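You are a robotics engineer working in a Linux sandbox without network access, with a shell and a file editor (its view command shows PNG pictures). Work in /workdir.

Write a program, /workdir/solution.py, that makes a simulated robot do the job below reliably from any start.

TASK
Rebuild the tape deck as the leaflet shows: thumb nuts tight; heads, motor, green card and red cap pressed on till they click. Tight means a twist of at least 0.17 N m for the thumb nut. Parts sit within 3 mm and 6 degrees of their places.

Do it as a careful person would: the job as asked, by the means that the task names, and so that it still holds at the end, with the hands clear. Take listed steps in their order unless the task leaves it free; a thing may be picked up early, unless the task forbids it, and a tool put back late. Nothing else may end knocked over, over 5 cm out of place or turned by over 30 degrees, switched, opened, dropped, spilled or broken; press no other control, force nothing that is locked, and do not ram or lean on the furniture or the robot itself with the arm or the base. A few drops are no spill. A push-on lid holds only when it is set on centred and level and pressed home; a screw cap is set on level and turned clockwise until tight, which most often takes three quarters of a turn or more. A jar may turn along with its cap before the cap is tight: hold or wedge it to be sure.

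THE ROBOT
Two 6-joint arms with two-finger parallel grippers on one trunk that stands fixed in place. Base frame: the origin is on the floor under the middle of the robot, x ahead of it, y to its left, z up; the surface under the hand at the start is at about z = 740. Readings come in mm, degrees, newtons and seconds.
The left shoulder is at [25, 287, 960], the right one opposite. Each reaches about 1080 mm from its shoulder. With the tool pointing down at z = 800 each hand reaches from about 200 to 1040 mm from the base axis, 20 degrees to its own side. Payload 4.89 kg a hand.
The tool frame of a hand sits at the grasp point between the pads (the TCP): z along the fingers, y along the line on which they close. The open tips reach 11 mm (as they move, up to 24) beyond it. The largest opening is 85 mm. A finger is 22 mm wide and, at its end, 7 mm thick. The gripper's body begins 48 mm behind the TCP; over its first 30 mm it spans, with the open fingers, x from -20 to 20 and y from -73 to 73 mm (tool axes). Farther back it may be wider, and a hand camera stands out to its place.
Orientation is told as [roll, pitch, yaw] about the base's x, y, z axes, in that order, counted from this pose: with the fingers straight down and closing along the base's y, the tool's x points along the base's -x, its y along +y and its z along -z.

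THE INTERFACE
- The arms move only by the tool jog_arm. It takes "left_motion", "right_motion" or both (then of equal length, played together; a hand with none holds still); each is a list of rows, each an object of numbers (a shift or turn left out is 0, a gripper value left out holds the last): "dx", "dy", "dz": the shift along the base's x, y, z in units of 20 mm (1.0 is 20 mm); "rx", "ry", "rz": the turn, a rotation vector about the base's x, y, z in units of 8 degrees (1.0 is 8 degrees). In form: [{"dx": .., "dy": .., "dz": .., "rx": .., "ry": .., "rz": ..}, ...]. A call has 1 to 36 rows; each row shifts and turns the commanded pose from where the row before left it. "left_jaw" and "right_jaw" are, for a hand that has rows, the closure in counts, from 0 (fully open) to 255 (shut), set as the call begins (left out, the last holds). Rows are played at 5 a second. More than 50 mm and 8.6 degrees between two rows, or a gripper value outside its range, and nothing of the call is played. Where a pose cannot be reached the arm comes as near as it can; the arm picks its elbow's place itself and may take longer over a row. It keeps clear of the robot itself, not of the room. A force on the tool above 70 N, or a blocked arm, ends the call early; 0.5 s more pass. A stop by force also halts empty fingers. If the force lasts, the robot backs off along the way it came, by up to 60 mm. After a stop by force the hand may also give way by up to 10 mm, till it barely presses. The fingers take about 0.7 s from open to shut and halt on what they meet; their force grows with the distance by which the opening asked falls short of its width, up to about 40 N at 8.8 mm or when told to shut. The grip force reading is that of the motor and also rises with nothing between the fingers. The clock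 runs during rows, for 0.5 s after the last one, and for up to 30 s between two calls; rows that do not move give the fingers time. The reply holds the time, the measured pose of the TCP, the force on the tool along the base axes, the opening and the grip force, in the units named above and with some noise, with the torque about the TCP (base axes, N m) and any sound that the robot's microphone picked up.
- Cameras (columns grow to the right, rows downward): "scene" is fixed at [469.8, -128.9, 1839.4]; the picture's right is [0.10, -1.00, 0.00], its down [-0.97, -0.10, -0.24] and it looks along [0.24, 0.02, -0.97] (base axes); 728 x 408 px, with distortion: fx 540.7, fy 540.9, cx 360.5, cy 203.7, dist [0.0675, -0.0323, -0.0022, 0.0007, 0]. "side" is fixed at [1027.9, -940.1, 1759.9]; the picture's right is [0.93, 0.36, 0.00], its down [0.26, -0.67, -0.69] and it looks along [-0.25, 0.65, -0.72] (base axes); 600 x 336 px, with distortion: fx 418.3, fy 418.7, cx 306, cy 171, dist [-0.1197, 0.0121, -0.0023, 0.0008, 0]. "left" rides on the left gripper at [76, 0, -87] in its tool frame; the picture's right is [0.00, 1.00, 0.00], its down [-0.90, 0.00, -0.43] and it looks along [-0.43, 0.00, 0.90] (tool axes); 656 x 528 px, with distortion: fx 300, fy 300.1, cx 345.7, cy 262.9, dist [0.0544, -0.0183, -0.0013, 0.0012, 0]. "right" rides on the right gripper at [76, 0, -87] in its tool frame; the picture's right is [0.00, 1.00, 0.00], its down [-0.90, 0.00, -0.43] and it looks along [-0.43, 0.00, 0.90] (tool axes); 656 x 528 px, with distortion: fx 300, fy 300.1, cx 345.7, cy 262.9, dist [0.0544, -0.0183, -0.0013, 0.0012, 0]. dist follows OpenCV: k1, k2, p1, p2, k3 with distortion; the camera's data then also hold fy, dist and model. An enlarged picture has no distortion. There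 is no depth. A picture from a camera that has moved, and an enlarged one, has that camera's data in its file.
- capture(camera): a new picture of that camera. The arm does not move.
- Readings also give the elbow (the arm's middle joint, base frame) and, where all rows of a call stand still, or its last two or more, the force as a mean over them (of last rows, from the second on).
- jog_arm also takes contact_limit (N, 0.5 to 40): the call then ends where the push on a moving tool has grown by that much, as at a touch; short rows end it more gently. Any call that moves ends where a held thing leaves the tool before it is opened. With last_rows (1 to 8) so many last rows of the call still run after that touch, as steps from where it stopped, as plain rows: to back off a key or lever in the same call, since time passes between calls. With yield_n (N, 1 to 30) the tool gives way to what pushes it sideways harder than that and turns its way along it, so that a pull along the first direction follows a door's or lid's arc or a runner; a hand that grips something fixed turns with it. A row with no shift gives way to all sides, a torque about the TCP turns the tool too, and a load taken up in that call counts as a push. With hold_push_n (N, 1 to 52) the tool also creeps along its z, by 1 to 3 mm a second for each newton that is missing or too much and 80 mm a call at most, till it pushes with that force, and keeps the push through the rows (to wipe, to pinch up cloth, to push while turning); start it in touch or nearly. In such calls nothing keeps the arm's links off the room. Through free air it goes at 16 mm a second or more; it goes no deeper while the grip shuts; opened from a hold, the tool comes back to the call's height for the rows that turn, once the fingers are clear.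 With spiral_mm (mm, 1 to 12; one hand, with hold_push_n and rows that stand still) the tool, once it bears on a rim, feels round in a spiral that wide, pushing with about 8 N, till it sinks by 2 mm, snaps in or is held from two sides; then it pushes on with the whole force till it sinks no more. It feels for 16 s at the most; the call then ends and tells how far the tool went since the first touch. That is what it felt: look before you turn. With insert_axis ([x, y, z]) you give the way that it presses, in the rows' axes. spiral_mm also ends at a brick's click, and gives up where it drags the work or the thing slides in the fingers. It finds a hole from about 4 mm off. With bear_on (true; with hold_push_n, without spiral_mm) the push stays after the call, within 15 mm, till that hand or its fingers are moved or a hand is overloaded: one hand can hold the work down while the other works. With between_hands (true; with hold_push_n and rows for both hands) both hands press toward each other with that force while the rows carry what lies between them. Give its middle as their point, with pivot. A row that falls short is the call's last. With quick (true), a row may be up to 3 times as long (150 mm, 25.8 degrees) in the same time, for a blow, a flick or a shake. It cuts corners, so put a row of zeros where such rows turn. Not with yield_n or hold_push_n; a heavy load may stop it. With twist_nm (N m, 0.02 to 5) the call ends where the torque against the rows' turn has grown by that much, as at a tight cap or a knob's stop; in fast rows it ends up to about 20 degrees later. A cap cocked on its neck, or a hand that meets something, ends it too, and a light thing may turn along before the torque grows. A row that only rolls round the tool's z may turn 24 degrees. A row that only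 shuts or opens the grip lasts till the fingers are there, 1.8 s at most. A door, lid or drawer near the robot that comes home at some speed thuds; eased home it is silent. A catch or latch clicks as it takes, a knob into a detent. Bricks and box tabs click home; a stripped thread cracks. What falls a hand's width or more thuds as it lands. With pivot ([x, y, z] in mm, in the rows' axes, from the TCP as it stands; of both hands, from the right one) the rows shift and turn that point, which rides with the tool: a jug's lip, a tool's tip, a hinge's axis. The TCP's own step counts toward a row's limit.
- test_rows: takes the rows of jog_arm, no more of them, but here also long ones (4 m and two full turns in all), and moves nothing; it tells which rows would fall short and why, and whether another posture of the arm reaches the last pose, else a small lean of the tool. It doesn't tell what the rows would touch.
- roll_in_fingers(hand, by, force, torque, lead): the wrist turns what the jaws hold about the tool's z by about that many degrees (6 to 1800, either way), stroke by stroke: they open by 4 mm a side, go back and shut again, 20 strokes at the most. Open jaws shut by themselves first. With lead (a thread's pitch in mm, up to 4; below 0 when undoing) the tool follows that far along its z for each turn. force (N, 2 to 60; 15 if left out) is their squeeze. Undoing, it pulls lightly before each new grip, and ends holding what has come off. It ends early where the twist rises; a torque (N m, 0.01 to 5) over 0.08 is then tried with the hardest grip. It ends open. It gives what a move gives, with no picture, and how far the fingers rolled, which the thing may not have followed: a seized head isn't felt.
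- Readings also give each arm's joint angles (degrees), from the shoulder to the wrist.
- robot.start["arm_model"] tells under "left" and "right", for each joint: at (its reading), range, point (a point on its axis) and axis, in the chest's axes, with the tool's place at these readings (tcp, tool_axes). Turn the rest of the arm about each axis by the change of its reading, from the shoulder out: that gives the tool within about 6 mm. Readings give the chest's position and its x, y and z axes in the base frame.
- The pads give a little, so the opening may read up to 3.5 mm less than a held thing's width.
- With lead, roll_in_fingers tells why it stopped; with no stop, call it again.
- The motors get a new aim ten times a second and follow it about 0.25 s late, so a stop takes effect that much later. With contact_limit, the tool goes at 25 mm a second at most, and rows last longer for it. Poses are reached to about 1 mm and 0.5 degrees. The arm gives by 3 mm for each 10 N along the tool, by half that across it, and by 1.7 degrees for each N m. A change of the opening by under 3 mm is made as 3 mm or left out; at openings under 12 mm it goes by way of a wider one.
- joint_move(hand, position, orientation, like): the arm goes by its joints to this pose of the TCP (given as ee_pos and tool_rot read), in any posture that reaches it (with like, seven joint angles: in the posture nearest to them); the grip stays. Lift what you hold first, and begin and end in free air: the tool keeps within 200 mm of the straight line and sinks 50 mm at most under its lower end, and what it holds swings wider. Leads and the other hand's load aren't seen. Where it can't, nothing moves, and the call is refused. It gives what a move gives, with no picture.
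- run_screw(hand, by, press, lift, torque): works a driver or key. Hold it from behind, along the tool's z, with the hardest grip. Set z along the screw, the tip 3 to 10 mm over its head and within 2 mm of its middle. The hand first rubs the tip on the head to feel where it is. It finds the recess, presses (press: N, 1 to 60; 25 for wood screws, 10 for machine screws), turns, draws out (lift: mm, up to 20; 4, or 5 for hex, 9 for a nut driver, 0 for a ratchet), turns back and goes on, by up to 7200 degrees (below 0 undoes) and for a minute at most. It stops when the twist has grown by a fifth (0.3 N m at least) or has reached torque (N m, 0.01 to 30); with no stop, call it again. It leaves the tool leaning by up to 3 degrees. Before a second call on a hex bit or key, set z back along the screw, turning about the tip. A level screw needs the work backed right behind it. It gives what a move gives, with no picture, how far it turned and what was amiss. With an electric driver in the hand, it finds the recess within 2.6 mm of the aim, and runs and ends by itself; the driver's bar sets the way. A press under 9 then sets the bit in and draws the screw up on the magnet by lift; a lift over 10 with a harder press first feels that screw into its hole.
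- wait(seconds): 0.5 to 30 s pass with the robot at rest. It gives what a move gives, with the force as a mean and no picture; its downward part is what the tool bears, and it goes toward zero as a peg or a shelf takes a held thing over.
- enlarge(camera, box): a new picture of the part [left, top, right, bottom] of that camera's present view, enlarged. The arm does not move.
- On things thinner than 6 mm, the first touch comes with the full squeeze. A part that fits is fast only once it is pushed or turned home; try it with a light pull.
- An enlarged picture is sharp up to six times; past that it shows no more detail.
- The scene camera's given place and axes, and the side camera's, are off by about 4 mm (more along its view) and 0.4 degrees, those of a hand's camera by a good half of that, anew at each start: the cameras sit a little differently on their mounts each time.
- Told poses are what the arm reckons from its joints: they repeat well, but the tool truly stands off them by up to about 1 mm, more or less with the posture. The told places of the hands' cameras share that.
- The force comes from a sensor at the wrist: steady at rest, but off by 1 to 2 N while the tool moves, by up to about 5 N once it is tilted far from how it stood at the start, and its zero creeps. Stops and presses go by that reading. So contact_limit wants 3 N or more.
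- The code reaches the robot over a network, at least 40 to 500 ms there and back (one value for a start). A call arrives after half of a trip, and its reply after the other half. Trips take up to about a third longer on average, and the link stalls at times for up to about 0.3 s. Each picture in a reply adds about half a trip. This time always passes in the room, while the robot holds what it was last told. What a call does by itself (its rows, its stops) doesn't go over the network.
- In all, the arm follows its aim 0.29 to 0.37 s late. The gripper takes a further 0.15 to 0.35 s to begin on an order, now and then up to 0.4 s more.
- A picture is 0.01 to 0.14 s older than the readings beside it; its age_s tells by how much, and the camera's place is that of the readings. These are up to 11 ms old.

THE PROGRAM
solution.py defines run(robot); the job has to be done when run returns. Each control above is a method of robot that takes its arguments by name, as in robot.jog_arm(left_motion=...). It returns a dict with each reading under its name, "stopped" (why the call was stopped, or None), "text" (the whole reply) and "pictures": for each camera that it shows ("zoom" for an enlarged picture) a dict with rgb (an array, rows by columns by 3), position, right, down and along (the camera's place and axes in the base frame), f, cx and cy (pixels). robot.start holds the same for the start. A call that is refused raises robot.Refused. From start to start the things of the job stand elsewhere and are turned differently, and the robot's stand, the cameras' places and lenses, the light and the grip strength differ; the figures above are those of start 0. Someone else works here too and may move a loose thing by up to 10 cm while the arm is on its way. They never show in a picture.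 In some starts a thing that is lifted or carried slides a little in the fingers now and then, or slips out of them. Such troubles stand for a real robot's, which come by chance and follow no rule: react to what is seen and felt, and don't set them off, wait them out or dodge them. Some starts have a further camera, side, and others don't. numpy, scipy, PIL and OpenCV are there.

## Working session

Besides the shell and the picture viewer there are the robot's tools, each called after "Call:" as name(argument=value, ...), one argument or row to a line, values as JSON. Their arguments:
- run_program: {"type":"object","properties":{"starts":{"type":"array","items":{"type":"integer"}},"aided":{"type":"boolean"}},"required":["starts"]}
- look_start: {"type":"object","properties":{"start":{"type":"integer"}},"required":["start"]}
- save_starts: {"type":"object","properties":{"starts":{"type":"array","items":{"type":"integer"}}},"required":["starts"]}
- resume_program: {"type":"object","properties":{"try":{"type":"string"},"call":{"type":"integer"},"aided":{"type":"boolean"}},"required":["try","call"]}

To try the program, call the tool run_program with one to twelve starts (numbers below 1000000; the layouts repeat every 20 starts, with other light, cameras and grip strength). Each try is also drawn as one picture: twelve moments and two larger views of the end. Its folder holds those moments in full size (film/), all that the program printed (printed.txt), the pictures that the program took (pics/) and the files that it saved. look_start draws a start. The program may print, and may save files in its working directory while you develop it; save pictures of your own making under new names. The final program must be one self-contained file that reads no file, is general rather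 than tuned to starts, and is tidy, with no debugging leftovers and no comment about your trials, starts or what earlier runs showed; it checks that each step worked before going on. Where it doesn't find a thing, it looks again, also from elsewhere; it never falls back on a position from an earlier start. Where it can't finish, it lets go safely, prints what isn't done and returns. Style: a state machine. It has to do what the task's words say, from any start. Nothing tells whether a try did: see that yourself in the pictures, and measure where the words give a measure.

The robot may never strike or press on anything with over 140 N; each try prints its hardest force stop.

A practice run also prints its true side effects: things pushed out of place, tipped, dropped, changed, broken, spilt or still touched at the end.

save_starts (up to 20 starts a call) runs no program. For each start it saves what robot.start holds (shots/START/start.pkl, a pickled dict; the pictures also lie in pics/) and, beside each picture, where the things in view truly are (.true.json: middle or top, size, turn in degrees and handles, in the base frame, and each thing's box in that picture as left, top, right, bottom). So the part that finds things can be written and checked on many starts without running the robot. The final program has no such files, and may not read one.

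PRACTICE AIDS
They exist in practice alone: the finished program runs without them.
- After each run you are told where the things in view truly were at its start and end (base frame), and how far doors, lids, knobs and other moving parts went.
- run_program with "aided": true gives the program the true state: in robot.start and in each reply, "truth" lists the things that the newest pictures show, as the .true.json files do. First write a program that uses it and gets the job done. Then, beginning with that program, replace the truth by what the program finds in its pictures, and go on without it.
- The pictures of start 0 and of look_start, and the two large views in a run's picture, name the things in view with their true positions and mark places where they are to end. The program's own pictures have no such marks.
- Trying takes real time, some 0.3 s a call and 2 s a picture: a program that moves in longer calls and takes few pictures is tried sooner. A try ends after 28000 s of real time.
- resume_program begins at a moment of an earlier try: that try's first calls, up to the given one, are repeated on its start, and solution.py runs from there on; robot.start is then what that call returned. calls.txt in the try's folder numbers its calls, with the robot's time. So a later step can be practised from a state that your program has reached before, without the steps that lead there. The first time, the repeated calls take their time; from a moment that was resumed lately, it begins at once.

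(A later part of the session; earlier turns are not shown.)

Call:
run_program(
  starts=[1],
)

```text
start 1: the program ran to its end; ended at 2 s after 12 calls; force stops 0; side effects: none; picture: runs/002_start1/film.png
truly, at the start (base frame, mm): deck chassis middle [809.0, -75.0, 779.0], turned -88.0 degrees; dull drum half middle [1089.0, 176.0, 752.0], turned 161.0 degrees; shiny drum half middle [859.0, -352.0, 751.0], turned -115.0 degrees; large cam gear middle [825.0, 154.0, 749.0], turned 150.0 degrees; reel table middle [624.0, -440.0, 751.0], turned 141.0 degrees; reel table middle [1005.0, 277.0, 751.0], turned 97.0 degrees; idler gear middle [579.0, -161.0, 748.0], turned 106.0 degrees; small gear middle [792.0, 356.0, 748.0], turned 33.0 degrees; guide roller middle [788.0, -271.0, 750.0], turned 153.0 degrees; guide roller middle [711.0, 267.0, 750.0], turned 77.0 degrees; pinch roller middle [658.0, -364.0, 751.0], turned 152.0 degrees; bridge bar middle [647.0, -13.0, 744.0], turned -98.0 degrees; roller cap middle [843.0, 262.0, 745.0], turned 63.0 degrees; loading motor middle [629.0, -234.0, 752.0], turned -58.0 degrees; erase head middle [803.0, 233.0, 747.0], turned -16.0 degrees; audio head middle [770.0, -385.0, 748.0], turned 32.0 degrees
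truly, at the end (base frame, mm): deck chassis middle [809.0, -75.0, 779.0], turned -88.0 degrees; dull drum half middle [1089.0, 176.0, 752.0], turned 161.0 degrees; shiny drum half middle [859.0, -352.0, 751.0], turned -115.0 degrees; large cam gear middle [825.0, 154.0, 749.0], turned 150.0 degrees; reel table middle [624.0, -440.0, 751.0], turned 141.0 degrees; reel table middle [1005.0, 277.0, 751.0], turned 97.0 degrees; idler gear middle [579.0, -161.0, 748.0], turned 106.0 degrees; small gear middle [792.0, 356.0, 748.0], turned 33.0 degrees; guide roller middle [788.0, -271.0, 750.0], turned 153.0 degrees; guide roller middle [711.0, 267.0, 750.0], turned 77.0 degrees; pinch roller middle [658.0, -364.0, 751.0], turned 152.0 degrees; bridge bar middle [647.0, -13.0, 744.0], turned -98.0 degrees; roller cap middle [843.0, 262.0, 745.0], turned 63.0 degrees; loading motor middle [629.0, -234.0, 752.0], turned -58.0 degrees; erase head middle [803.0, 233.0, 747.0], turned -16.0 degrees; audio head middle [770.0, -385.0, 748.0], turned 32.0 degrees
8, 'rgb': (409, 728, 3)} 8.29 times; it has an f, cx and cy of its own
{'position': array([ 519.3, -113.1, 1897.9]), 'right': array([ 0.0675, -0.9977,  0.    ]), 'down': array([-0.9634, -0.0652, -0.26  ]), 'along': array([ 0.2594,  0.0176, -0.9656]), 'f': 4458.1, 'cx': -691.5, 'cy': 1537.2, 'age_s': 0.065, 'rgb': (409, 728, 3)} 8.25 times; it has an f, cx and cy of its own
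{'position': array([ 519.3, -113.1, 1897.9]), 'right': array([ 0.0675, -0.9977,  0.    ]), 'down': array([-0.9634, -0.0652, -0.26  ]), 'along': array([ 0.2594,  0.0176, -0.9656]), 'f': 4472.6, 'cx': 491.9, 'cy': 1221.4, 'age_s': 0.081, 'rgb': (409, 728, 3)} 8.27 times; it has an f, cx and cy of its own
{'position': array([ 519.3, -113.1, 1897.9]), 'right': array([ 0.0675, -0.9977,  0.    ]), 'down': array([-0.9634, -0.0652, -0.26  ]), 'along': array([ 0.2594,  0.0176, -0.9656]), 'f': 4458.1, 'cx': -1.3, 'cy': 1217.5, 'age_s': 0.07, 'rgb': (409, 728, 3)} 8.25 times; it has an f, cx and cy of its own
{'position': array([ 519.3, -113.1, 1897.9]), 'right': array([ 0.0675, -0.9977,  0.    ]), 'down': array([-0.9634, -0.0652, -0.26  ]), 'along': array([ 0.2594,  0.0176, -0.9656]), 'f': 4443.8, 'cx': -609.6, 'cy': 1211.6, 'age_s': 0.086, 'rgb': (409, 728, 3)} 8.22 times; it has an f, cx and cy of its own
{'position': array([ 519.3, -113.1, 1897.9]), 'right': array([ 0.0675, -0.9977,  0.    ]), 'down': array([-0.9634, -0.0652, -0.26  ]), 'along': array([ 0.2594,  0.0176, -0.9656]), 'f': 4451.0, 'cx': 491.2, 'cy': 915.3, 'age_s': 0.092, 'rgb': (409, 728, 3)} 8.23 times; it has an f, cx and cy of its own
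{'position': array([ 519.3, -113.1, 1897.9]), 'right': array([ 0.0675, -0.9977,  0.    ]), 'down': array([-0.9634, -0.0652, -0.26  ]), 'along': array([ 0.2594,  0.0176, -0.9656]), 'f': 4443.8, 'cx': 122.1, 'cy': 913.9, 'age_s': 0.051, 'rgb': (409, 728, 3)} 8.22 times; it has an f, cx and cy of its own
{'position': array([ 519.3, -113.1, 1897.9]), 'right': array([ 0.0675, -0.9977,  0.    ]), 'down': array([-0.9634, -0.0652, -0.26  ]), 'along': array([ 0.2594,  0.0176, -0.9656]), 'f': 4429.5, 'cx': -487.3, 'cy': 909.7, 'age_s': 0.067, 'rgb': (409, 728, 3)} 8.19 times; it has an f, cx and cy of its own
{'position': array([ 519.3, -113.1, 1897.9]), 'right': array([ 0.0675, -0.9977,  0.    ]), 'down': array([-0.9634, -0.0652, -0.26  ]), 'along': array([ 0.2594,  0.0176, -0.9656]), 'f': 2011.7, 'cx': 402.9, 'cy': 180.8, 'age_s': 0.073, 'rgb': (409, 728, 3)} 3.72 times; it has an f, cx and cy of its own
```

```bash
cd /workdir; ls runs/002_start1 runs/002_start1/pics; cat runs/002_start1/calls.txt; python3 -c "
import cv2, numpy as np,glob
fs=sorted(glob.glob('runs/002_start1/pics/*zoom*.png'))
ims=[cv2.imread(f) for f in fs]
cv2.imwrite('tmp/a.png',np.vstack([np.hstack(ims[i:i+2]) for i in range(0,6,2)]))
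cv2.imwrite('tmp/b.png',np.vstack([np.hstack(ims[i:i+2]) for i in range(6,12,2)]))
"
```

```text
runs/002_start1:
calls.txt
film
film.png
pics
printed.txt
solution.py

runs/002_start1/pics:
000_left.json
000_left.png
000_right.json
000_right.png
000_scene.json
000_scene.png
000_side.json
000_side.png
001_zoom.json
001_zoom.png
002_zoom.json
002_zoom.png
003_zoom.json
003_zoom.png
004_zoom.json
004_zoom.png
005_zoom.json
005_zoom.png
006_zoom.json
006_zoom.png
007_zoom.json
007_zoom.png
008_zoom.json
008_zoom.png
009_zoom.json
009_zoom.png
010_zoom.json
010_zoom.png
011_zoom.json
011_zoom.png
012_zoom.json
012_zoom.png
1 0.1 s enlarge
2 0.2 s enlarge
3 0.4 s enlarge
4 0.5 s enlarge
5 0.7 s enlarge
6 0.8 s enlarge
7 1.0 s enlarge
8 1.1 s enlarge
9 1.3 s enlarge
10 1.4 s enlarge
11 1.6 s enlarge
12 1.7 s enlarge
```

View /workdir/tmp/a.png

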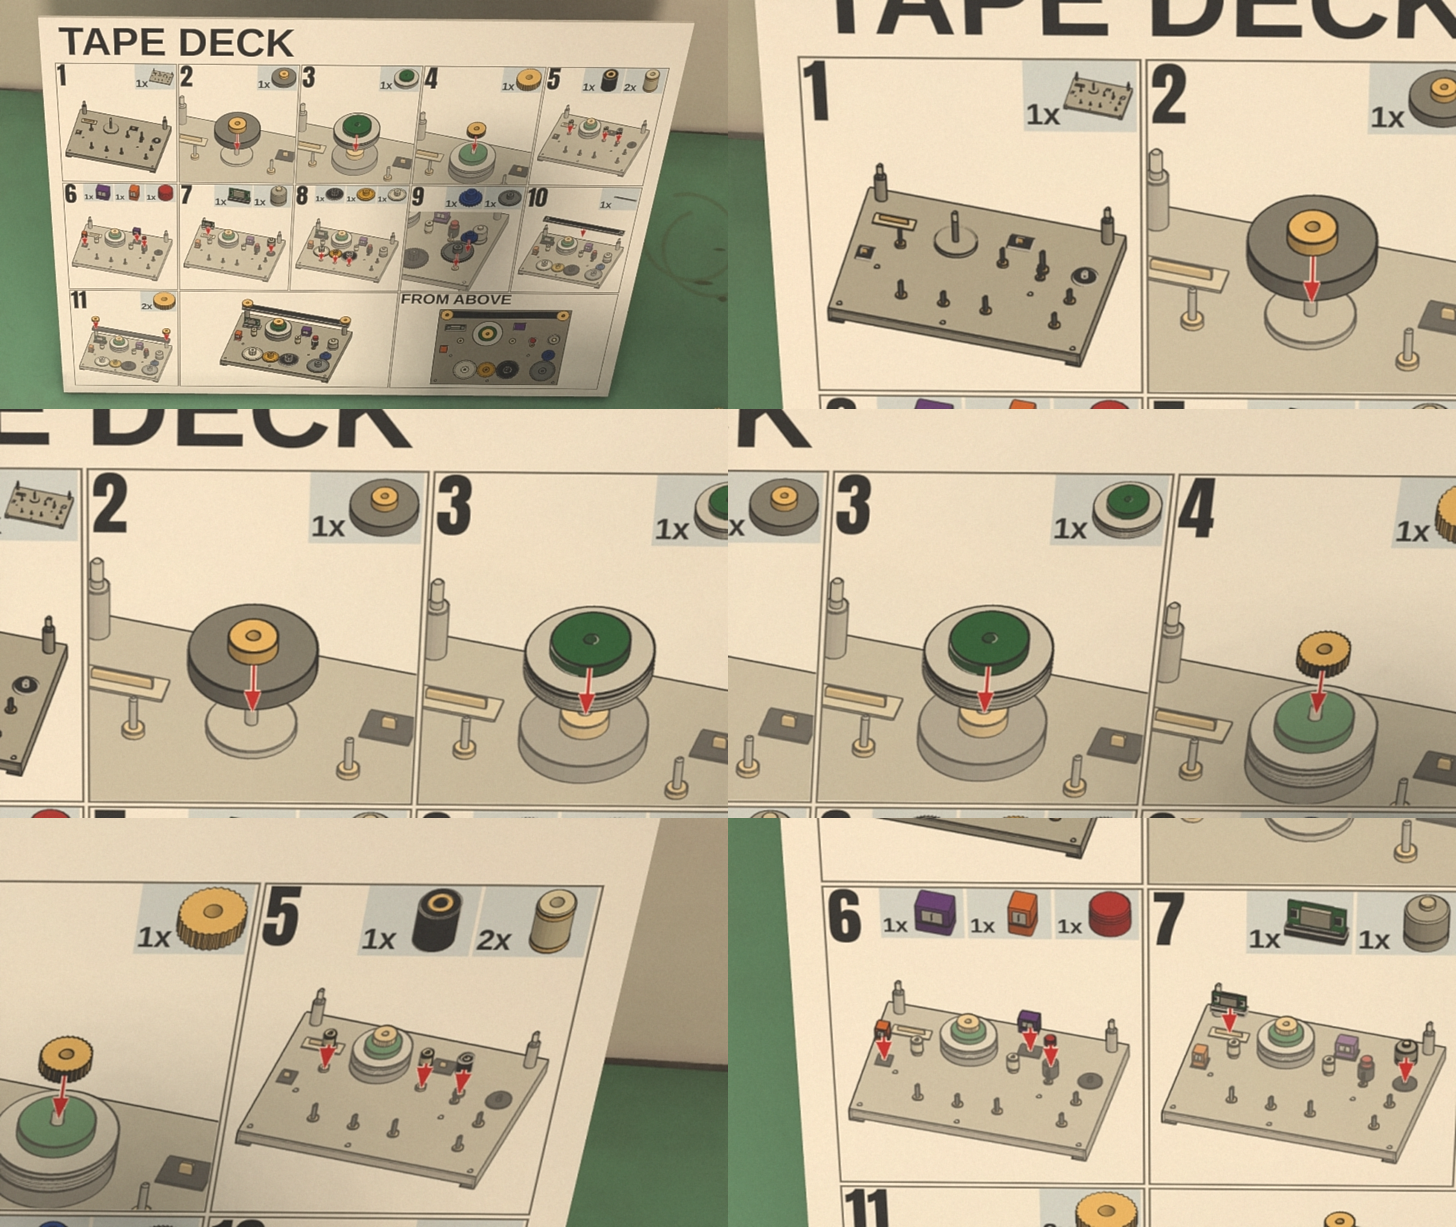

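View /workdir/tmp/b.png

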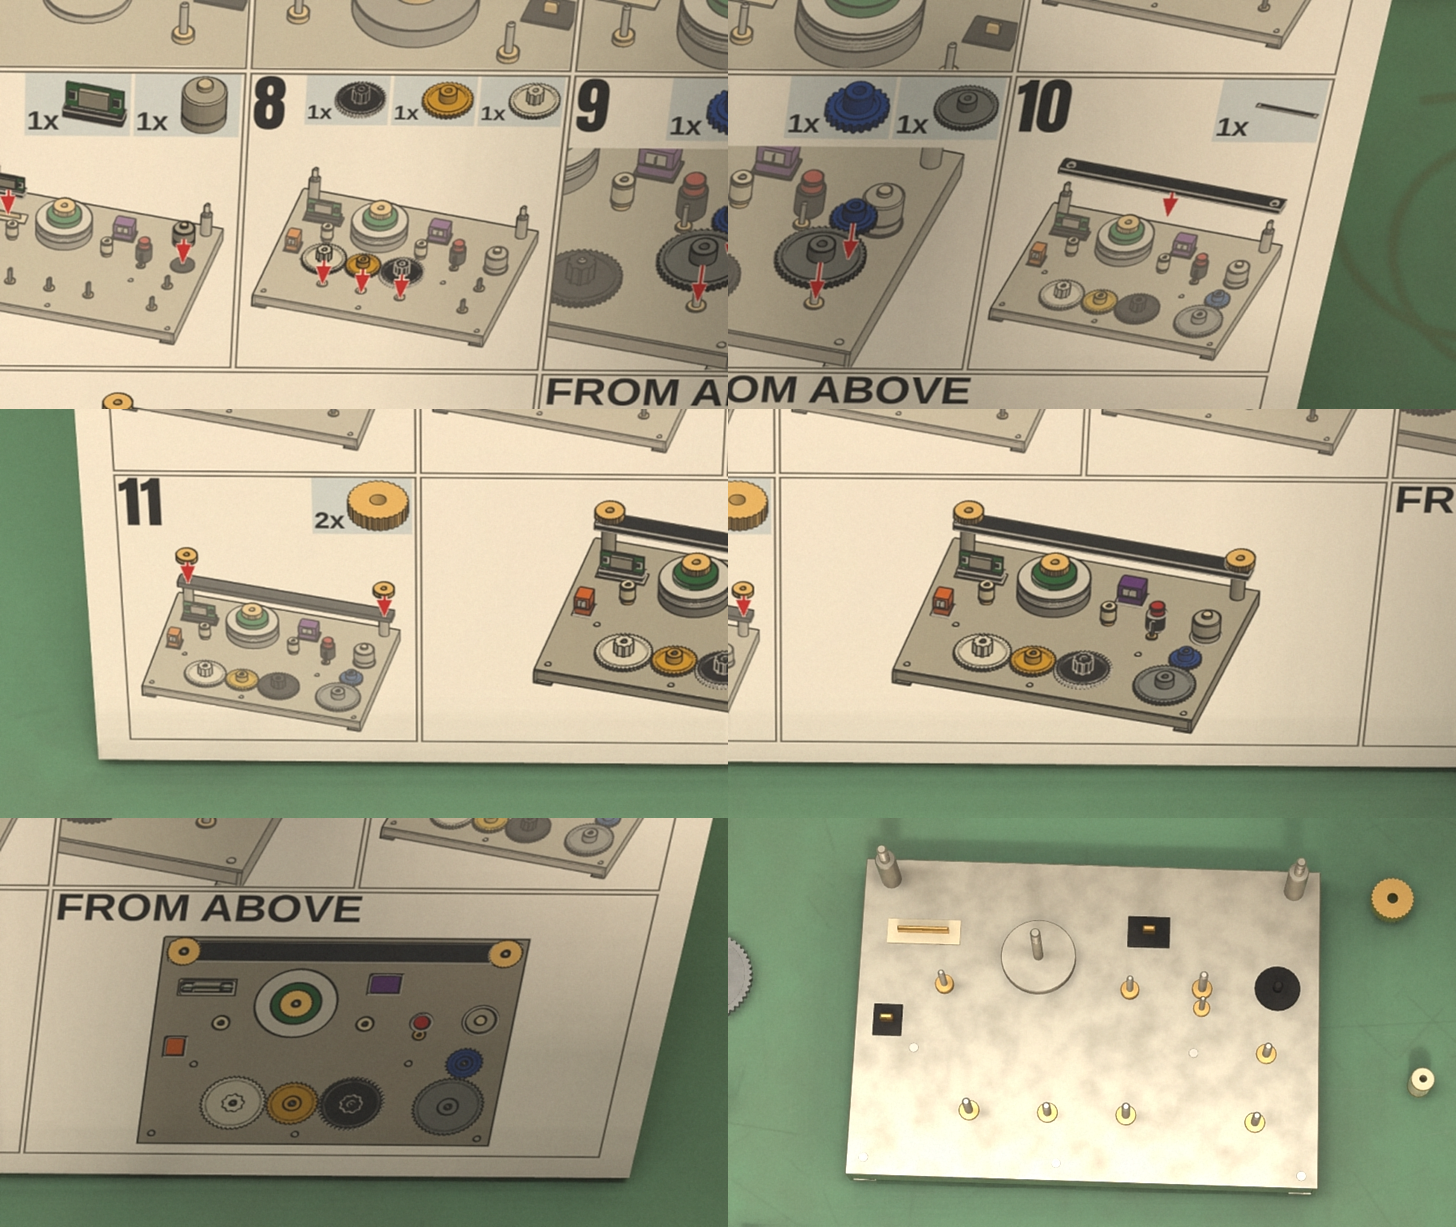

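```bash
cd /workdir; cat > solution.py <<'E'
import numpy as np, time
def proj(p,P):
    d=np.array(P)-p['position']
    x,y,z=d@p['right'],d@p['down'],d@p['along']
    return np.array([p['cx']+p['f']*x/z,p['cy']+p['f']*y/z]),z
def run(robot):
    s=robot.start
    tr=s['truth']
    if isinstance(tr,dict): print(tr.keys())
    print(str(tr)[:600])
    th=tr if isinstance(tr,list) else tr['things']
    c=[t for t in th if t['name']=='deck chassis'][0]['centre']
    cur=np.array(s['left_ee_pos'])
    tgt=np.array([c[0]-20,c[1]+20,1060])
    t=time.time()
    r0=np.array(s['right_ee_pos']); rt=np.array([500,-520,1080])
    rows=lambda d:[dict(dx=d[0]/20/12,dy=d[1]/20/12,dz=d[2]/20/12)]*12
    r=robot.jog_arm(right_motion=rows(rt-r0))
    r=robot.jog_arm(left_motion=rows(tgt-cur))
    print(time.time()-t,r['text'],list(r['pictures']))
    r=robot.capture(camera='left')
    r=robot.enlarge(camera='left',box=[170,230,530,500])
    r=robot.enlarge(camera='left',box=[200,80,500,320])
E
```

```text
(no output)
```

Call:
run_program(
  starts=[1],
  aided=true,
)

```text
start 1: the program ran to its end; ended at 7 s after 5 calls; force stops 0; side effects: none; picture: runs/003_start1/film.png
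truly, at the start (base frame, mm): deck chassis middle [809.0, -75.0, 779.0], turned -88.0 degrees; dull drum half middle [1089.0, 176.0, 752.0], turned 161.0 degrees; shiny drum half middle [859.0, -352.0, 751.0], turned -115.0 degrees; large cam gear middle [825.0, 154.0, 749.0], turned 150.0 degrees; reel table middle [624.0, -440.0, 751.0], turned 141.0 degrees; reel table middle [1005.0, 277.0, 751.0], turned 97.0 degrees; idler gear middle [579.0, -161.0, 748.0], turned 106.0 degrees; small gear middle [792.0, 356.0, 748.0], turned 33.0 degrees; guide roller middle [788.0, -271.0, 750.0], turned 153.0 degrees; guide roller middle [711.0, 267.0, 750.0], turned 77.0 degrees; pinch roller middle [658.0, -364.0, 751.0], turned 152.0 degrees; bridge bar middle [647.0, -13.0, 744.0], turned -98.0 degrees; roller cap middle [843.0, 262.0, 745.0], turned 63.0 degrees; loading motor middle [629.0, -234.0, 752.0], turned -58.0 degrees; erase head middle [803.0, 233.0, 747.0], turned -16.0 degrees; audio head middle [770.0, -385.0, 748.0], turned 32.0 degrees
truly, at the end (base frame, mm): deck chassis middle [809.0, -75.0, 779.0], turned -88.0 degrees; dull drum half middle [1089.0, 176.0, 752.0], turned 161.0 degrees; shiny drum half middle [859.0, -352.0, 751.0], turned -115.0 degrees; large cam gear middle [825.0, 154.0, 749.0], turned 150.0 degrees; reel table middle [624.0, -440.0, 751.0], turned 141.0 degrees; reel table middle [1005.0, 277.0, 751.0], turned 97.0 degrees; idler gear middle [579.0, -161.0, 748.0], turned 106.0 degrees; small gear middle [792.0, 356.0, 748.0], turned 33.0 degrees; guide roller middle [788.0, -271.0, 750.0], turned 153.0 degrees; guide roller middle [711.0, 267.0, 750.0], turned 77.0 degrees; pinch roller middle [658.0, -364.0, 751.0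], turned 152.0 degrees; bridge bar middle [647.0, -13.0, 744.0], turned -98.0 degrees; roller cap middle [843.0, 262.0, 745.0], turned 63.0 degrees; loading motor middle [629.0, -234.0, 752.0], turned -58.0 degrees; erase head middle [803.0, 233.0, 747.0], turned -16.0 degrees; audio head middle [770.0, -385.0, 748.0], turned 32.0 degrees
[{'name': 'deck chassis', 'centre': [809.0, -75.0, 779.0], 'size': [270.0, 190.0, 78.0], 'yaw': -88.0, 'tilt': 0, 'foot_top_z': [740.0, 818.0]}, {'name': 'dull drum half', 'centre': [1089.0, 176.0, 752.0], 'size': [62.0, 62.0, 24.0], 'yaw': 161.0, 'tilt': 0, 'foot_top_z': [740.0, 764.0]}, {'name': 'shiny drum half', 'centre': [859.0, -352.0, 751.0], 'size': [62.0, 62.0, 23.0], 'yaw': -115.0, 'tilt': 0, 'foot_top_z': [740.0, 763.0]}, {'name': 'large cam gear', 'centre': [825.0, 154.0, 749.0], 'size': [52.0, 52.0, 17.0], 'yaw': 150.0, 'tilt': 0, 'foot_top_z': [740.0, 757.0]}, {'name': 'reel tabl
2.577422857284546 time_s: 6.5
left_ee_pos: [775.9, -45.0, 1059.7]
left_tool_rot: [-0.1, -0.2, 0.1]
left_wrist_force: [0.3, 0.0, 0.3]
left_moment: [0.0, 0.03, 0.01]
left_opening: 85.2
left_grip_force: 0.0
left_joint angles: [24.0, 64.6, 0.0, 1.5, 66.3, 90.0, 24.1]
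left_elbow: [408.1, 258.2, 1143.0]
left hand out of reach, approached as far as the arm can: row 12 (row 12: joint 3 at its end (1 is at the shoulder); short by 17.0 mm and 0.0 degrees)
right_ee_pos: [500.4, -519.8, 1080.1]
right_tool_rot: [0.0, 0.0, 0.0]
right_wrist_force: [-0.1, 0.3, -0.3]
right_moment: [-0.05, 0.0, 0.01]
right_opening: 85.2
right_grip_force: 0.2
right_joint angles: [-30.0, -7.6, 0.0, 106.3, 98.7, 90.0, -30.0]
right_elbow: [14.9, -386.0, 1381.1]
left joints allow a turn about the tool's z of: [190.0, -150.0]
chest position: [0.1, -0.2, 959.8]
chest axes: [[1.0, 0.0, 0.0], [0.0, 1.0, 0.0], [0.0, 0.0, 1.0]] []
```

```bash
cd /workdir; ls runs/003_start1/pics; python3 -c "
import json,glob,pickle,numpy as np
for s in range(20):
    T={}
    for f in glob.glob(f'shots/{s}/pics/*.true.json'):
        for t in json.load(open(f))['things']:
            T[(t['name'],tuple(t['centre']))]=t
    out=[]
    for k,t in sorted(T.items()):
        c=np.array(t['centre'][:2])
        dl=np.linalg.norm(c-[60,420]);dr=np.linalg.norm(c-[60,-420])
        if min(dl,dr)>850 and t['name']!='deck chassis': out.append((t['name'],c.tolist(),int(min(dl,dr))))
        if t['name']=='deck chassis':
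            a=np.radians(t['yaw']);R=np.array([[np.cos(a),-np.sin(a)],[np.sin(a),np.cos(a)]])
            ps=[c+R@[sx*121,83] for sx in(-1,1)]
            ch=[(int(np.linalg.norm(p-[60,420])),int(np.linalg.norm(p-[60,-420]))) for p in ps]
    print(s,ch,out)
"
```

```text
000_left.json
000_left.png
000_right.json
000_right.png
000_scene.json
000_scene.png
000_side.json
000_side.png
004_left.json
004_left.png
005_zoom.json
005_zoom.png
006_zoom.json
006_zoom.png
0 [(991, 862), (801, 639)] [('guide roller', [868.0, 131.0], 858), ('reel table', [963.0, 279.0], 913)]
1 [(907, 951), (1036, 866)] [('dull drum half', [1089.0, 176.0], 1057), ('reel table', [1005.0, 277.0], 955)]
2 [(810, 887), (935, 774)] [('dull drum half', [890.0, 205.0], 857), ('erase head', [843.0, 34.0], 872)]
3 [(850, 1034), (940, 908)] [('audio head', [931.0, 63.0], 941), ('dull drum half', [919.0, 325.0], 864), ('guide roller', [935.0, 113.0], 927), ('shiny drum half', [930.0, -111.0], 923)]
4 [(812, 893), (952, 800)] [('dull drum half', [1012.0, 240.0], 968), ('idler gear', [887.0, -98.0], 887), ('reel table', [974.0, -367.0], 915)]
5 [(915, 626), (702, 660)] [('reel table', [903.0, -530.0], 850)]
6 [(779, 885), (904, 767)] []
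7 [(617, 749), (836, 934)] []
8 [(737, 939), (852, 811)] [('guide roller', [836.0, 7.0], 879)]
9 [(858, 869), (1003, 786)] [('dull drum half', [937.0, 295.0], 885), ('pinch roller', [882.0, -99.0], 882), ('small gear', [895.0, 202.0], 862)]
10 [(781, 895), (941, 825)] []
11 [(855, 970), (966, 858)] [('large cam gear', [1008.0, 303.0], 955), ('shiny drum half', [999.0, -402.0], 939)]
12 [(703, 925), (804, 776)] []
13 [(833, 892), (965, 793)] [('small gear', [872.0, 76.0], 881)]
14 [(910, 953), (1033, 861)] [('reel table', [1015.0, -391.0], 955), ('reel table', [1049.0, 238.0], 1005), ('roller cap', [933.0, 75.0], 938), ('shiny drum half', [904.0, -277.0], 856)]
15 [(905, 912), (1025, 810)] [('loading motor', [950.0, -399.0], 890), ('pinch roller', [917.0, -98.0], 915)]
16 [(772, 793), (927, 697)] []
17 [(788, 903), (935, 816)] [('reel table', [978.0, 200.0], 943)]
18 [(789, 797), (939, 697)] []
19 [(680, 911), (786, 761)] []
```

View /workdir/runs/003_start1/pics/003_left.png

```text
The path /workdir/runs/003_start1/pics/003_left.png does not exist. Please provide a valid path.
```

View /workdir/runs/003_start1/pics/004_left.png

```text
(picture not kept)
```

View /workdir/runs/003_start1/pics/006_zoom.png

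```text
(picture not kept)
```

```bash
cd /workdir; cat > devlib.py <<'E'
import numpy as np, time, pickle, os
from scipy.spatial.transform import Rotation as Rot
R0=np.diag([-1.,1,-1])
def Rz(a): return Rot.from_euler('z',a,degrees=True).as_matrix()
def Ry(a): return Rot.from_euler('y',a,degrees=True).as_matrix()
def tool(yaw,tilt=0): return Rz(yaw)@Ry(tilt)@R0
class Dev:
    def __init__(s,robot):
        s.r=robot; s.last=robot.start; s.n=0
    def pose(s,h):
        return np.array(s.last[h+'_ee_pos']), Rot.from_euler('xyz',s.last[h+'_tool_rot'],degrees=True).as_matrix()@R0
    def jog(s,h,rows,jaw=None,**k):
        if jaw is not None: k[h+'_jaw']=jaw
        s.last=s.r.jog_arm(**{h+'_motion':rows},**k); return s.last
    def go(s,h,p,R=None,step=40,jaw=None,**k):
        p0,Rc=s.pose(h)
        if R is None: R=Rc
        d=np.array(p,float)-p0; w=np.degrees(Rot.from_matrix(R@Rc.T).as_rotvec())
        n=int(max(1,np.ceil(np.linalg.norm(d)/step),np.ceil(np.linalg.norm(w)/8)))
        row=dict(zip(('dx','dy','dz','rx','ry','rz'),map(float,[*(d/n/20),*(w/n/8)])))
        while n>0:
            r=s.jog(h,[row]*min(n,36),jaw,**k); n-=36
        return r
    def zoom(s,h,P,rad):
        p,R=s.pose(h)
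        c=p+R@[76,0,-87]; ax=R@np.array([[0,1,0],[-.902,0,-.431],[-.431,0,.902]]).T
        q=(np.array(P)-c)@ax
        cam=s.r.start['pictures'][h] if 'pictures' in s.r.start and h in s.r.start['pictures'] else dict(f=300,cx=345.7,cy=262.9)
        u=cam['cx']+cam['f']*q[0]/q[2]; v=cam['cy']+cam['f']*q[1]/q[2]; r=cam['f']*rad/q[2]
        box=[max(0,u-r*1.24),max(0,v-r),min(656,u+r*1.24),min(528,v+r)]
        return s.r.enlarge(camera=h,box=[int(b) for b in box])
    def look(s,h,P,dist,yaw,tilt=0,off=0):
        R=tool(yaw,tilt); a=np.radians(25.5-off)
        dirn=R@np.array([-np.sin(a),0,np.cos(a)])
        return s.go(h,np.array(P)-dirn*dist-R@[76,0,-87],R)
def things(r): return r['truth']
E
cat > solution.py <<'E'
import sys; sys.path.insert(0,'/workdir')
from devlib import *
def run(robot):
    D=Dev(robot); th=robot.start['truth']; t0=time.time()
    print(os.getcwd(), t0)
    c=np.array([t for t in th if t['name']=='deck chassis'][0]['centre']); c[2]=760
    D.go('right',[500,-520,1080])
    for yaw,dist in [(0,260),(50,260),(100,260),(150,260),(50,260),(-50,260),(-100,260),(-20,330)]:
        r=D.look('left',c,dist,yaw,0,8)
        print(r['left_ee_pos'],r['left_tool_rot'],r['stopped'],time.time()-t0)
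        D.zoom('left',c,135); print(time.time()-t0)
    for dx,dy in [(60,80),(60,-80),(-40,-80),(-40,80),(30,0)]:
        for yaw,tilt in ((0,-25),(70,0)):
            P=c+[dx,dy,10]
            r=D.look('left',P,230,yaw,tilt,5)
            D.zoom('left',P,55)
    print(time.time()-t0, r['time_s'])
E
```

```text
(no output)
```

Call:
run_program(
  starts=[19],
  aided=true,
)

```text
start 19: the program ran to its end; ended at 55 s after 37 calls; force stops 0; side effects: none; picture: runs/004_start19/film.png
truly, at the start (base frame, mm): deck chassis middle [627.0, 98.0, 779.0], turned -90.0 degrees; dull drum half middle [694.0, 509.0, 752.0], turned 174.0 degrees; shiny drum half middle [604.0, -166.0, 751.0], turned -3.0 degrees; large cam gear middle [482.0, 425.0, 749.0], turned 45.0 degrees; reel table middle [476.0, -91.0, 751.0], turned -141.0 degrees; reel table middle [590.0, 458.0, 751.0], turned -59.0 degrees; idler gear middle [821.0, -203.0, 748.0], turned -169.0 degrees; small gear middle [487.0, 218.0, 748.0], turned -170.0 degrees; guide roller middle [538.0, -366.0, 750.0], turned 66.0 degrees; guide roller middle [473.0, 108.0, 750.0], turned 18.0 degrees; pinch roller middle [386.0, -82.0, 751.0], turned -113.0 degrees; bridge bar middle [436.0, 129.0, 744.0], turned -89.0 degrees; roller cap middle [362.0, 303.0, 745.0], turned 25.0 degrees; loading motor middle [495.0, -267.0, 752.0], turned 61.0 degrees; erase head middle [473.0, 300.0, 747.0], turned 1.0 degrees; audio head middle [443.0, -171.0, 748.0], turned -10.0 degrees
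truly, at the end (base frame, mm): deck chassis middle [627.0, 98.0, 779.0], turned -90.0 degrees; dull drum half middle [694.0, 509.0, 752.0], turned 174.0 degrees; shiny drum half middle [604.0, -166.0, 751.0], turned -3.0 degrees; large cam gear middle [482.0, 425.0, 749.0], turned 45.0 degrees; reel table middle [476.0, -91.0, 751.0], turned -141.0 degrees; reel table middle [590.0, 458.0, 751.0], turned -59.0 degrees; idler gear middle [821.0, -203.0, 748.0], turned -169.0 degrees; small gear middle [487.0, 218.0, 748.0], turned -170.0 degrees; guide roller middle [538.0, -366.0, 750.0], turned 66.0 degrees; guide roller middle [473.0, 108.0, 750.0], turned 18.0 degrees; pinch roller middle [386.0, -82.0, 751.0], turned -113.0 degrees; bridge bar middle [436.0, 129.0, 744.0], turned -89.0 degrees; roller cap middle [362.0, 303.0, 745.0], turned 25.0 degrees; loading motor middle [495.0, -267.0, 752.0], turned 61.0 degrees; erase head middle [473.0, 300.0, 747.0], turned 1.0 degrees; audio head middle [443.0, -171.0, 748.0], turned -10.0 degrees
/workdir/runs/004_start19 1798795944.0049784
[624.5, 97.9, 920.8] [0.1, 0.1, 0.0] None 2.1616146564483643
2.8092782497406006
[625.7, 96.4, 920.6] [0.1, 0.0, 50.0] None 3.940072774887085
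4.608781337738037
[627.2, 95.9, 921.7] [-0.2, -0.1, 100.0] None 5.632198810577393
6.287583351135254
[628.8, 96.7, 920.8] [0.2, 0.2, 149.9] None 7.356971740722656
8.31420373916626
[626.2, 96.6, 920.8] [-0.3, 0.0, 50.2] None 9.878397226333618
10.467227935791016
[625.8, 99.8, 920.9] [0.3, 0.0, -50.2] None 11.996156930923462
12.863633871078491
[627.7, 100.1, 921.0] [0.0, -0.1, -100.0] None 13.861145257949829
14.514447212219238
[605.6, 105.5, 988.0] [0.0, -0.1, -19.7] None 15.859898090362549
16.670454740524292
36.42855453491211 54.7
```

```bash
cd /workdir; cat > mont.py <<'E'
import sys,cv2,numpy as np,glob
def mont(fs,out,cols=3,w=None,label=True):
    ims=[cv2.imread(f) if isinstance(f,str) else f for f in fs]
    if w: ims=[cv2.resize(i,(w,int(i.shape[0]*w/i.shape[1])),interpolation=cv2.INTER_AREA if w<i.shape[1] else cv2.INTER_CUBIC) for i in ims]
    H=max(i.shape[0] for i in ims);W=max(i.shape[1] for i in ims)
    rows=(len(ims)+cols-1)//cols
    M=np.zeros((rows*H,cols*W,3),np.uint8)
    for k,i in enumerate(ims):
        y,x=k//cols*H,k%cols*W
        M[y:y+i.shape[0],x:x+i.shape[1]]=i
        if label and isinstance(fs[k],str): cv2.putText(M,fs[k].split('/')[-1][:-4][-22:],(x+3,y+13),0,.45,(0,255,255),1)
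    cv2.imwrite(out,M)
if __name__=='__main__':
    mont(sys.argv[4:],sys.argv[1],int(sys.argv[2]),int(sys.argv[3]) or None)
E
fs=$(ls runs/004_start19/pics/*zoom.png); python3 mont.py tmp/a.png 3 0 $(echo "$fs" | sed -n '1p;3p;9p;11p;13p;15p'); cat runs/004_start19/pics/003_zoom.json
```

```text
{"position": [548.5, 97.9, 1007.2], "right": [-0.0011, 1.0, 0.0005], "down": [0.9042, 0.0008, 0.4272], "along": [0.4272, 0.0009, -0.9042], "f": 510.5, "cx": 329.8, "cy": 332.6, "age_s": 0.035}
```

View /workdir/tmp/a.png

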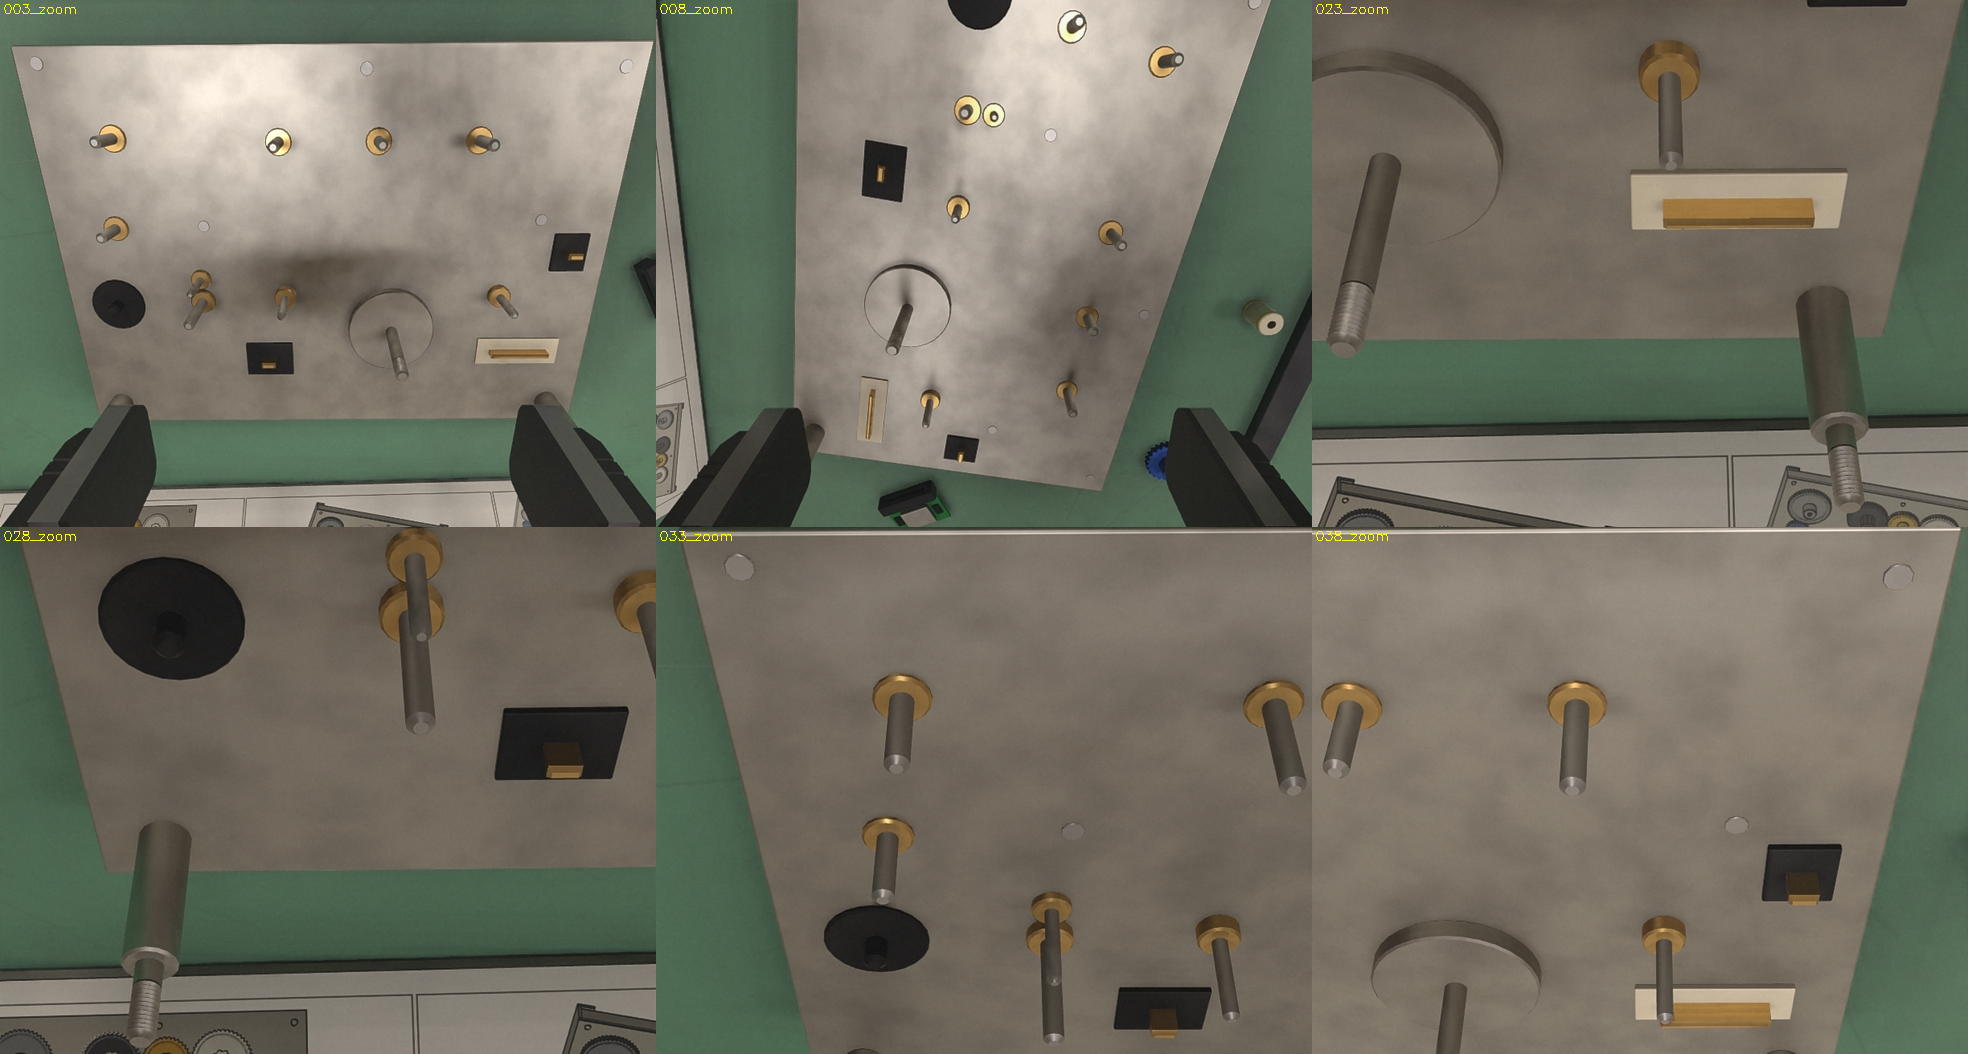

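```bash
cd /workdir
python3 - <<'E'
import pickle,cv2,numpy as np
d=pickle.load(open('shots/19/start.pkl','rb'))
p=d['pictures']['scene']
# orthophoto
xs=np.arange(1100,300,-1.);ys=np.arange(650,-550,-1.)
X,Y=np.meshgrid(xs,ys,indexing='ij')
P=np.stack([X,Y,np.full_like(X,748)],-1)-p['position']
x,y,z=P@p['right'],P@p['down'],P@p['along'];x/=z;y/=z
k1,k2,p1,p2,k3=p['dist'];r2=x*x+y*y;g=1+k1*r2+k2*r2*r2
u=p['cx']+p['f']*(x*g+2*p1*x*y+p2*(r2+2*x*x));v=p['cy']+p['fy']*(y*g+p1*(r2+2*y*y)+2*p2*x*y)
cv2.imwrite('tmp/a.png',cv2.remap(p['rgb'][...,::-1].copy(),u.astype('f'),v.astype('f'),cv2.INTER_CUBIC))
E
```

```text
(no output)
```

View /workdir/tmp/a.png

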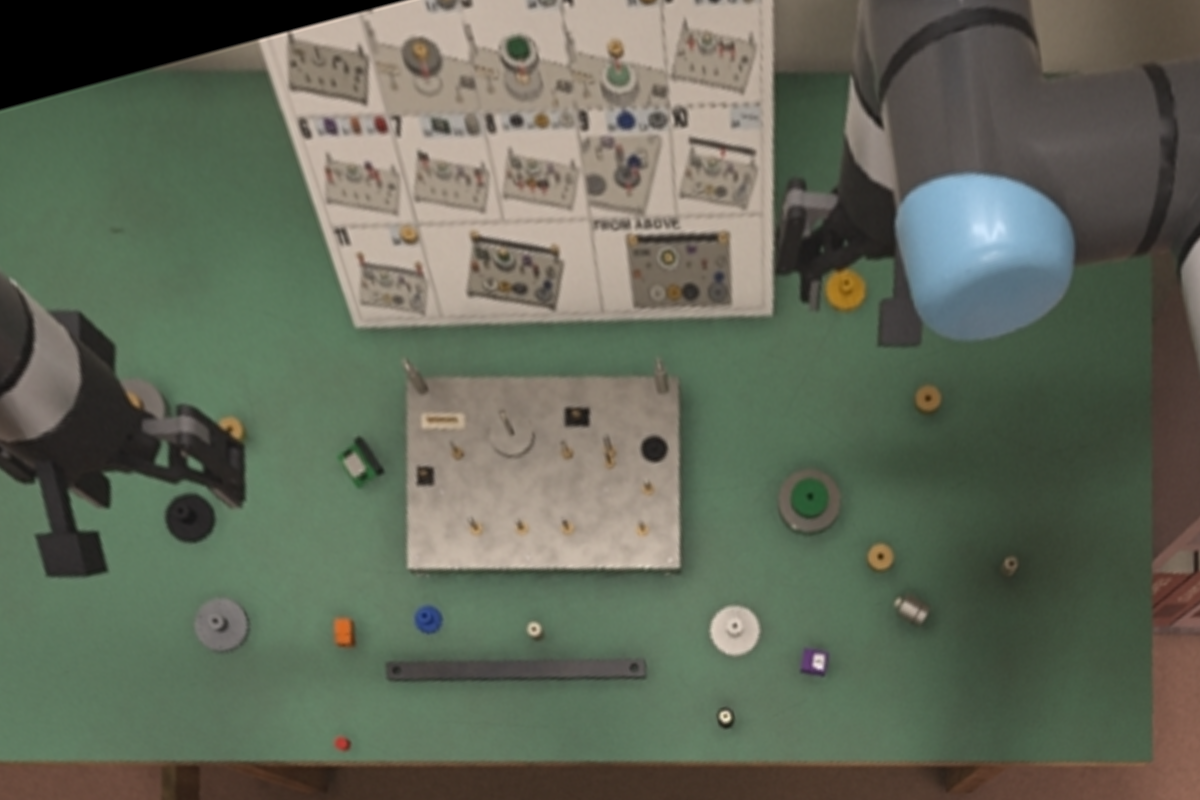

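```bash
cd /workdir; cat > solution.py <<'E'
import sys; sys.path.insert(0,'/workdir')
from devlib import *
def run(robot):
    D=Dev(robot); th=robot.start['truth']; t0=time.time()
    items=[(t['name'],t['centre'],max(t['size'])) for t in th if t['name']!='deck chassis']
    items+=[('card',[643,284,746],42),('nut',[547,-235,745],26),('barend',[434,249,744],30)]
    log=[]
    for h in ('left','right'):
        D.go('right' if h=='left' else 'left',[450,-620 if h=='left' else 620,1000],tool(0))
        for name,c,sz in sorted(items,key=lambda i:i[1][1]):
            if (c[1]>0)!=(h=='left') or name=='bridge bar': continue
            views=[(0,0,25),(0,-20,0),(90,-20,0)]
            if name in('card','erase head','audio head','loading motor'): views=[(0,0,25),(0,-25,0),(70,-25,0),(140,-25,0),(60,0,10),(-70,-25,0),(-140,-25,0)]
            for yaw,tilt,off in views:
                if c[0]>660 and abs(yaw)>10: tilt=0
                r=D.look(h,c,200 if tilt==0 else 215,yaw,tilt,off)
                if r['stopped']: print(name,r['stopped'])
                r=D.zoom(h,c,max(20,sz*.62))
                log.append((name,c,h,r['pictures']['zoom']))
    pickle.dump(log,open('log.pkl','wb'))
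    print(time.time()-t0, r.get('time_s'))
E
python3 -c "
import json,glob,collections
C=collections.Counter()
for s in range(20):
    for t in {(t['name'],tuple(t['centre'])):t for f in glob.glob(f'shots/{s}/pics/*.true.json') for t in json.load(open(f))['things']}.values(): C[t['name'],tuple(t['size']),t['tilt'],tuple(t['foot_top_z'])]+=1
for k,v in sorted(C.items()):print(k,v)
"
```

```text
('audio head', (22.0, 16.0, 25.0), 90, (740.0, 756.0)) 20
('bridge bar', (260.0, 18.0, 9.0), 0, (740.0, 749.0)) 20
('deck chassis', (270.0, 190.0, 78.0), 0, (740.0, 818.0)) 20
('dull drum half', (62.0, 62.0, 24.0), 0, (740.0, 764.0)) 20
('erase head', (14.0, 16.0, 25.0), 90, (740.0, 754.0)) 20
('guide roller', (13.0, 13.0, 21.0), 0, (740.0, 761.0)) 40
('idler gear', (38.0, 38.0, 16.0), 0, (740.0, 756.0)) 20
('large cam gear', (52.0, 52.0, 17.0), 0, (740.0, 757.0)) 20
('loading motor', (24.0, 24.0, 33.0), 90, (740.0, 764.0)) 20
('pinch roller', (17.0, 17.0, 22.0), 0, (740.0, 762.0)) 20
('reel table', (48.0, 48.0, 21.0), 0, (740.0, 761.0)) 40
('roller cap', (13.0, 13.0, 10.0), 0, (740.0, 751.0)) 20
('shiny drum half', (62.0, 62.0, 23.0), 0, (740.0, 763.0)) 20
('small gear', (26.0, 26.0, 16.0), 0, (740.0, 756.0)) 20
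```

Call:
run_program(
  starts=[19],
  aided=true,
)

```text
start 19: the program ran to its end; ended at 210 s after 136 calls; force stops 0; side effects: none; picture: runs/005_start19/film.png
truly, at the start (base frame, mm): deck chassis middle [627.0, 98.0, 779.0], turned -90.0 degrees; dull drum half middle [694.0, 509.0, 752.0], turned 174.0 degrees; shiny drum half middle [604.0, -166.0, 751.0], turned -3.0 degrees; large cam gear middle [482.0, 425.0, 749.0], turned 45.0 degrees; reel table middle [476.0, -91.0, 751.0], turned -141.0 degrees; reel table middle [590.0, 458.0, 751.0], turned -59.0 degrees; idler gear middle [821.0, -203.0, 748.0], turned -169.0 degrees; small gear middle [487.0, 218.0, 748.0], turned -170.0 degrees; guide roller middle [538.0, -366.0, 750.0], turned 66.0 degrees; guide roller middle [473.0, 108.0, 750.0], turned 18.0 degrees; pinch roller middle [386.0, -82.0, 751.0], turned -113.0 degrees; bridge bar middle [436.0, 129.0, 744.0], turned -89.0 degrees; roller cap middle [362.0, 303.0, 745.0], turned 25.0 degrees; loading motor middle [495.0, -267.0, 752.0], turned 61.0 degrees; erase head middle [473.0, 300.0, 747.0], turned 1.0 degrees; audio head middle [443.0, -171.0, 748.0], turned -10.0 degrees
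truly, at the end (base frame, mm): deck chassis middle [627.0, 98.0, 779.0], turned -90.0 degrees; dull drum half middle [694.0, 509.0, 752.0], turned 174.0 degrees; shiny drum half middle [604.0, -166.0, 751.0], turned -3.0 degrees; large cam gear middle [482.0, 425.0, 749.0], turned 45.0 degrees; reel table middle [476.0, -91.0, 751.0], turned -141.0 degrees; reel table middle [590.0, 458.0, 751.0], turned -59.0 degrees; idler gear middle [821.0, -203.0, 748.0], turned -169.0 degrees; small gear middle [487.0, 218.0, 748.0], turned -170.0 degrees; guide roller middle [538.0, -366.0, 750.0], turned 66.0 degrees; guide roller middle [473.0, 108.0, 750.0], turned 18.0 degrees; pinch roller middle [386.0, -82.0, 751.0], turned -113.0 degrees; bridge bar middle [436.0, 129.0, 744.0], turned -89.0 degrees; roller cap middle [362.0, 303.0, 745.0], turned 25.0 degrees; loading motor middle [495.0, -267.0, 752.0], turned 61.0 degrees; erase head middle [473.0, 300.0, 747.0], turned 1.0 degrees; audio head middle [443.0, -171.0, 748.0], turned -10.0 degrees
137.07858204841614 None
```

```bash
cd /workdir; python3 - <<'E'
import pickle,cv2,numpy as np
from mont import mont
L=pickle.load(open('runs/005_start19/log.pkl','rb'))
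sp=('card','erase head','audio head','loading motor')
mont([l[3]['rgb'][...,::-1].copy() for l in L if l[0] in sp],'tmp/a.png',7,280)
ims=[l[3]['rgb'][...,::-1].copy() for l in L if l[0] not in sp]
print([l[0] for l in L if l[0] not in sp][::3])
mont([i for k,i in enumerate(ims) if k%3<2],'tmp/b.png',6,320)
E
```

```text
['guide roller', 'small gear', 'barend', 'roller cap', 'large cam gear', 'reel table', 'dull drum half', 'guide roller', 'nut', 'idler gear', 'shiny drum half', 'reel table', 'pinch roller']
```

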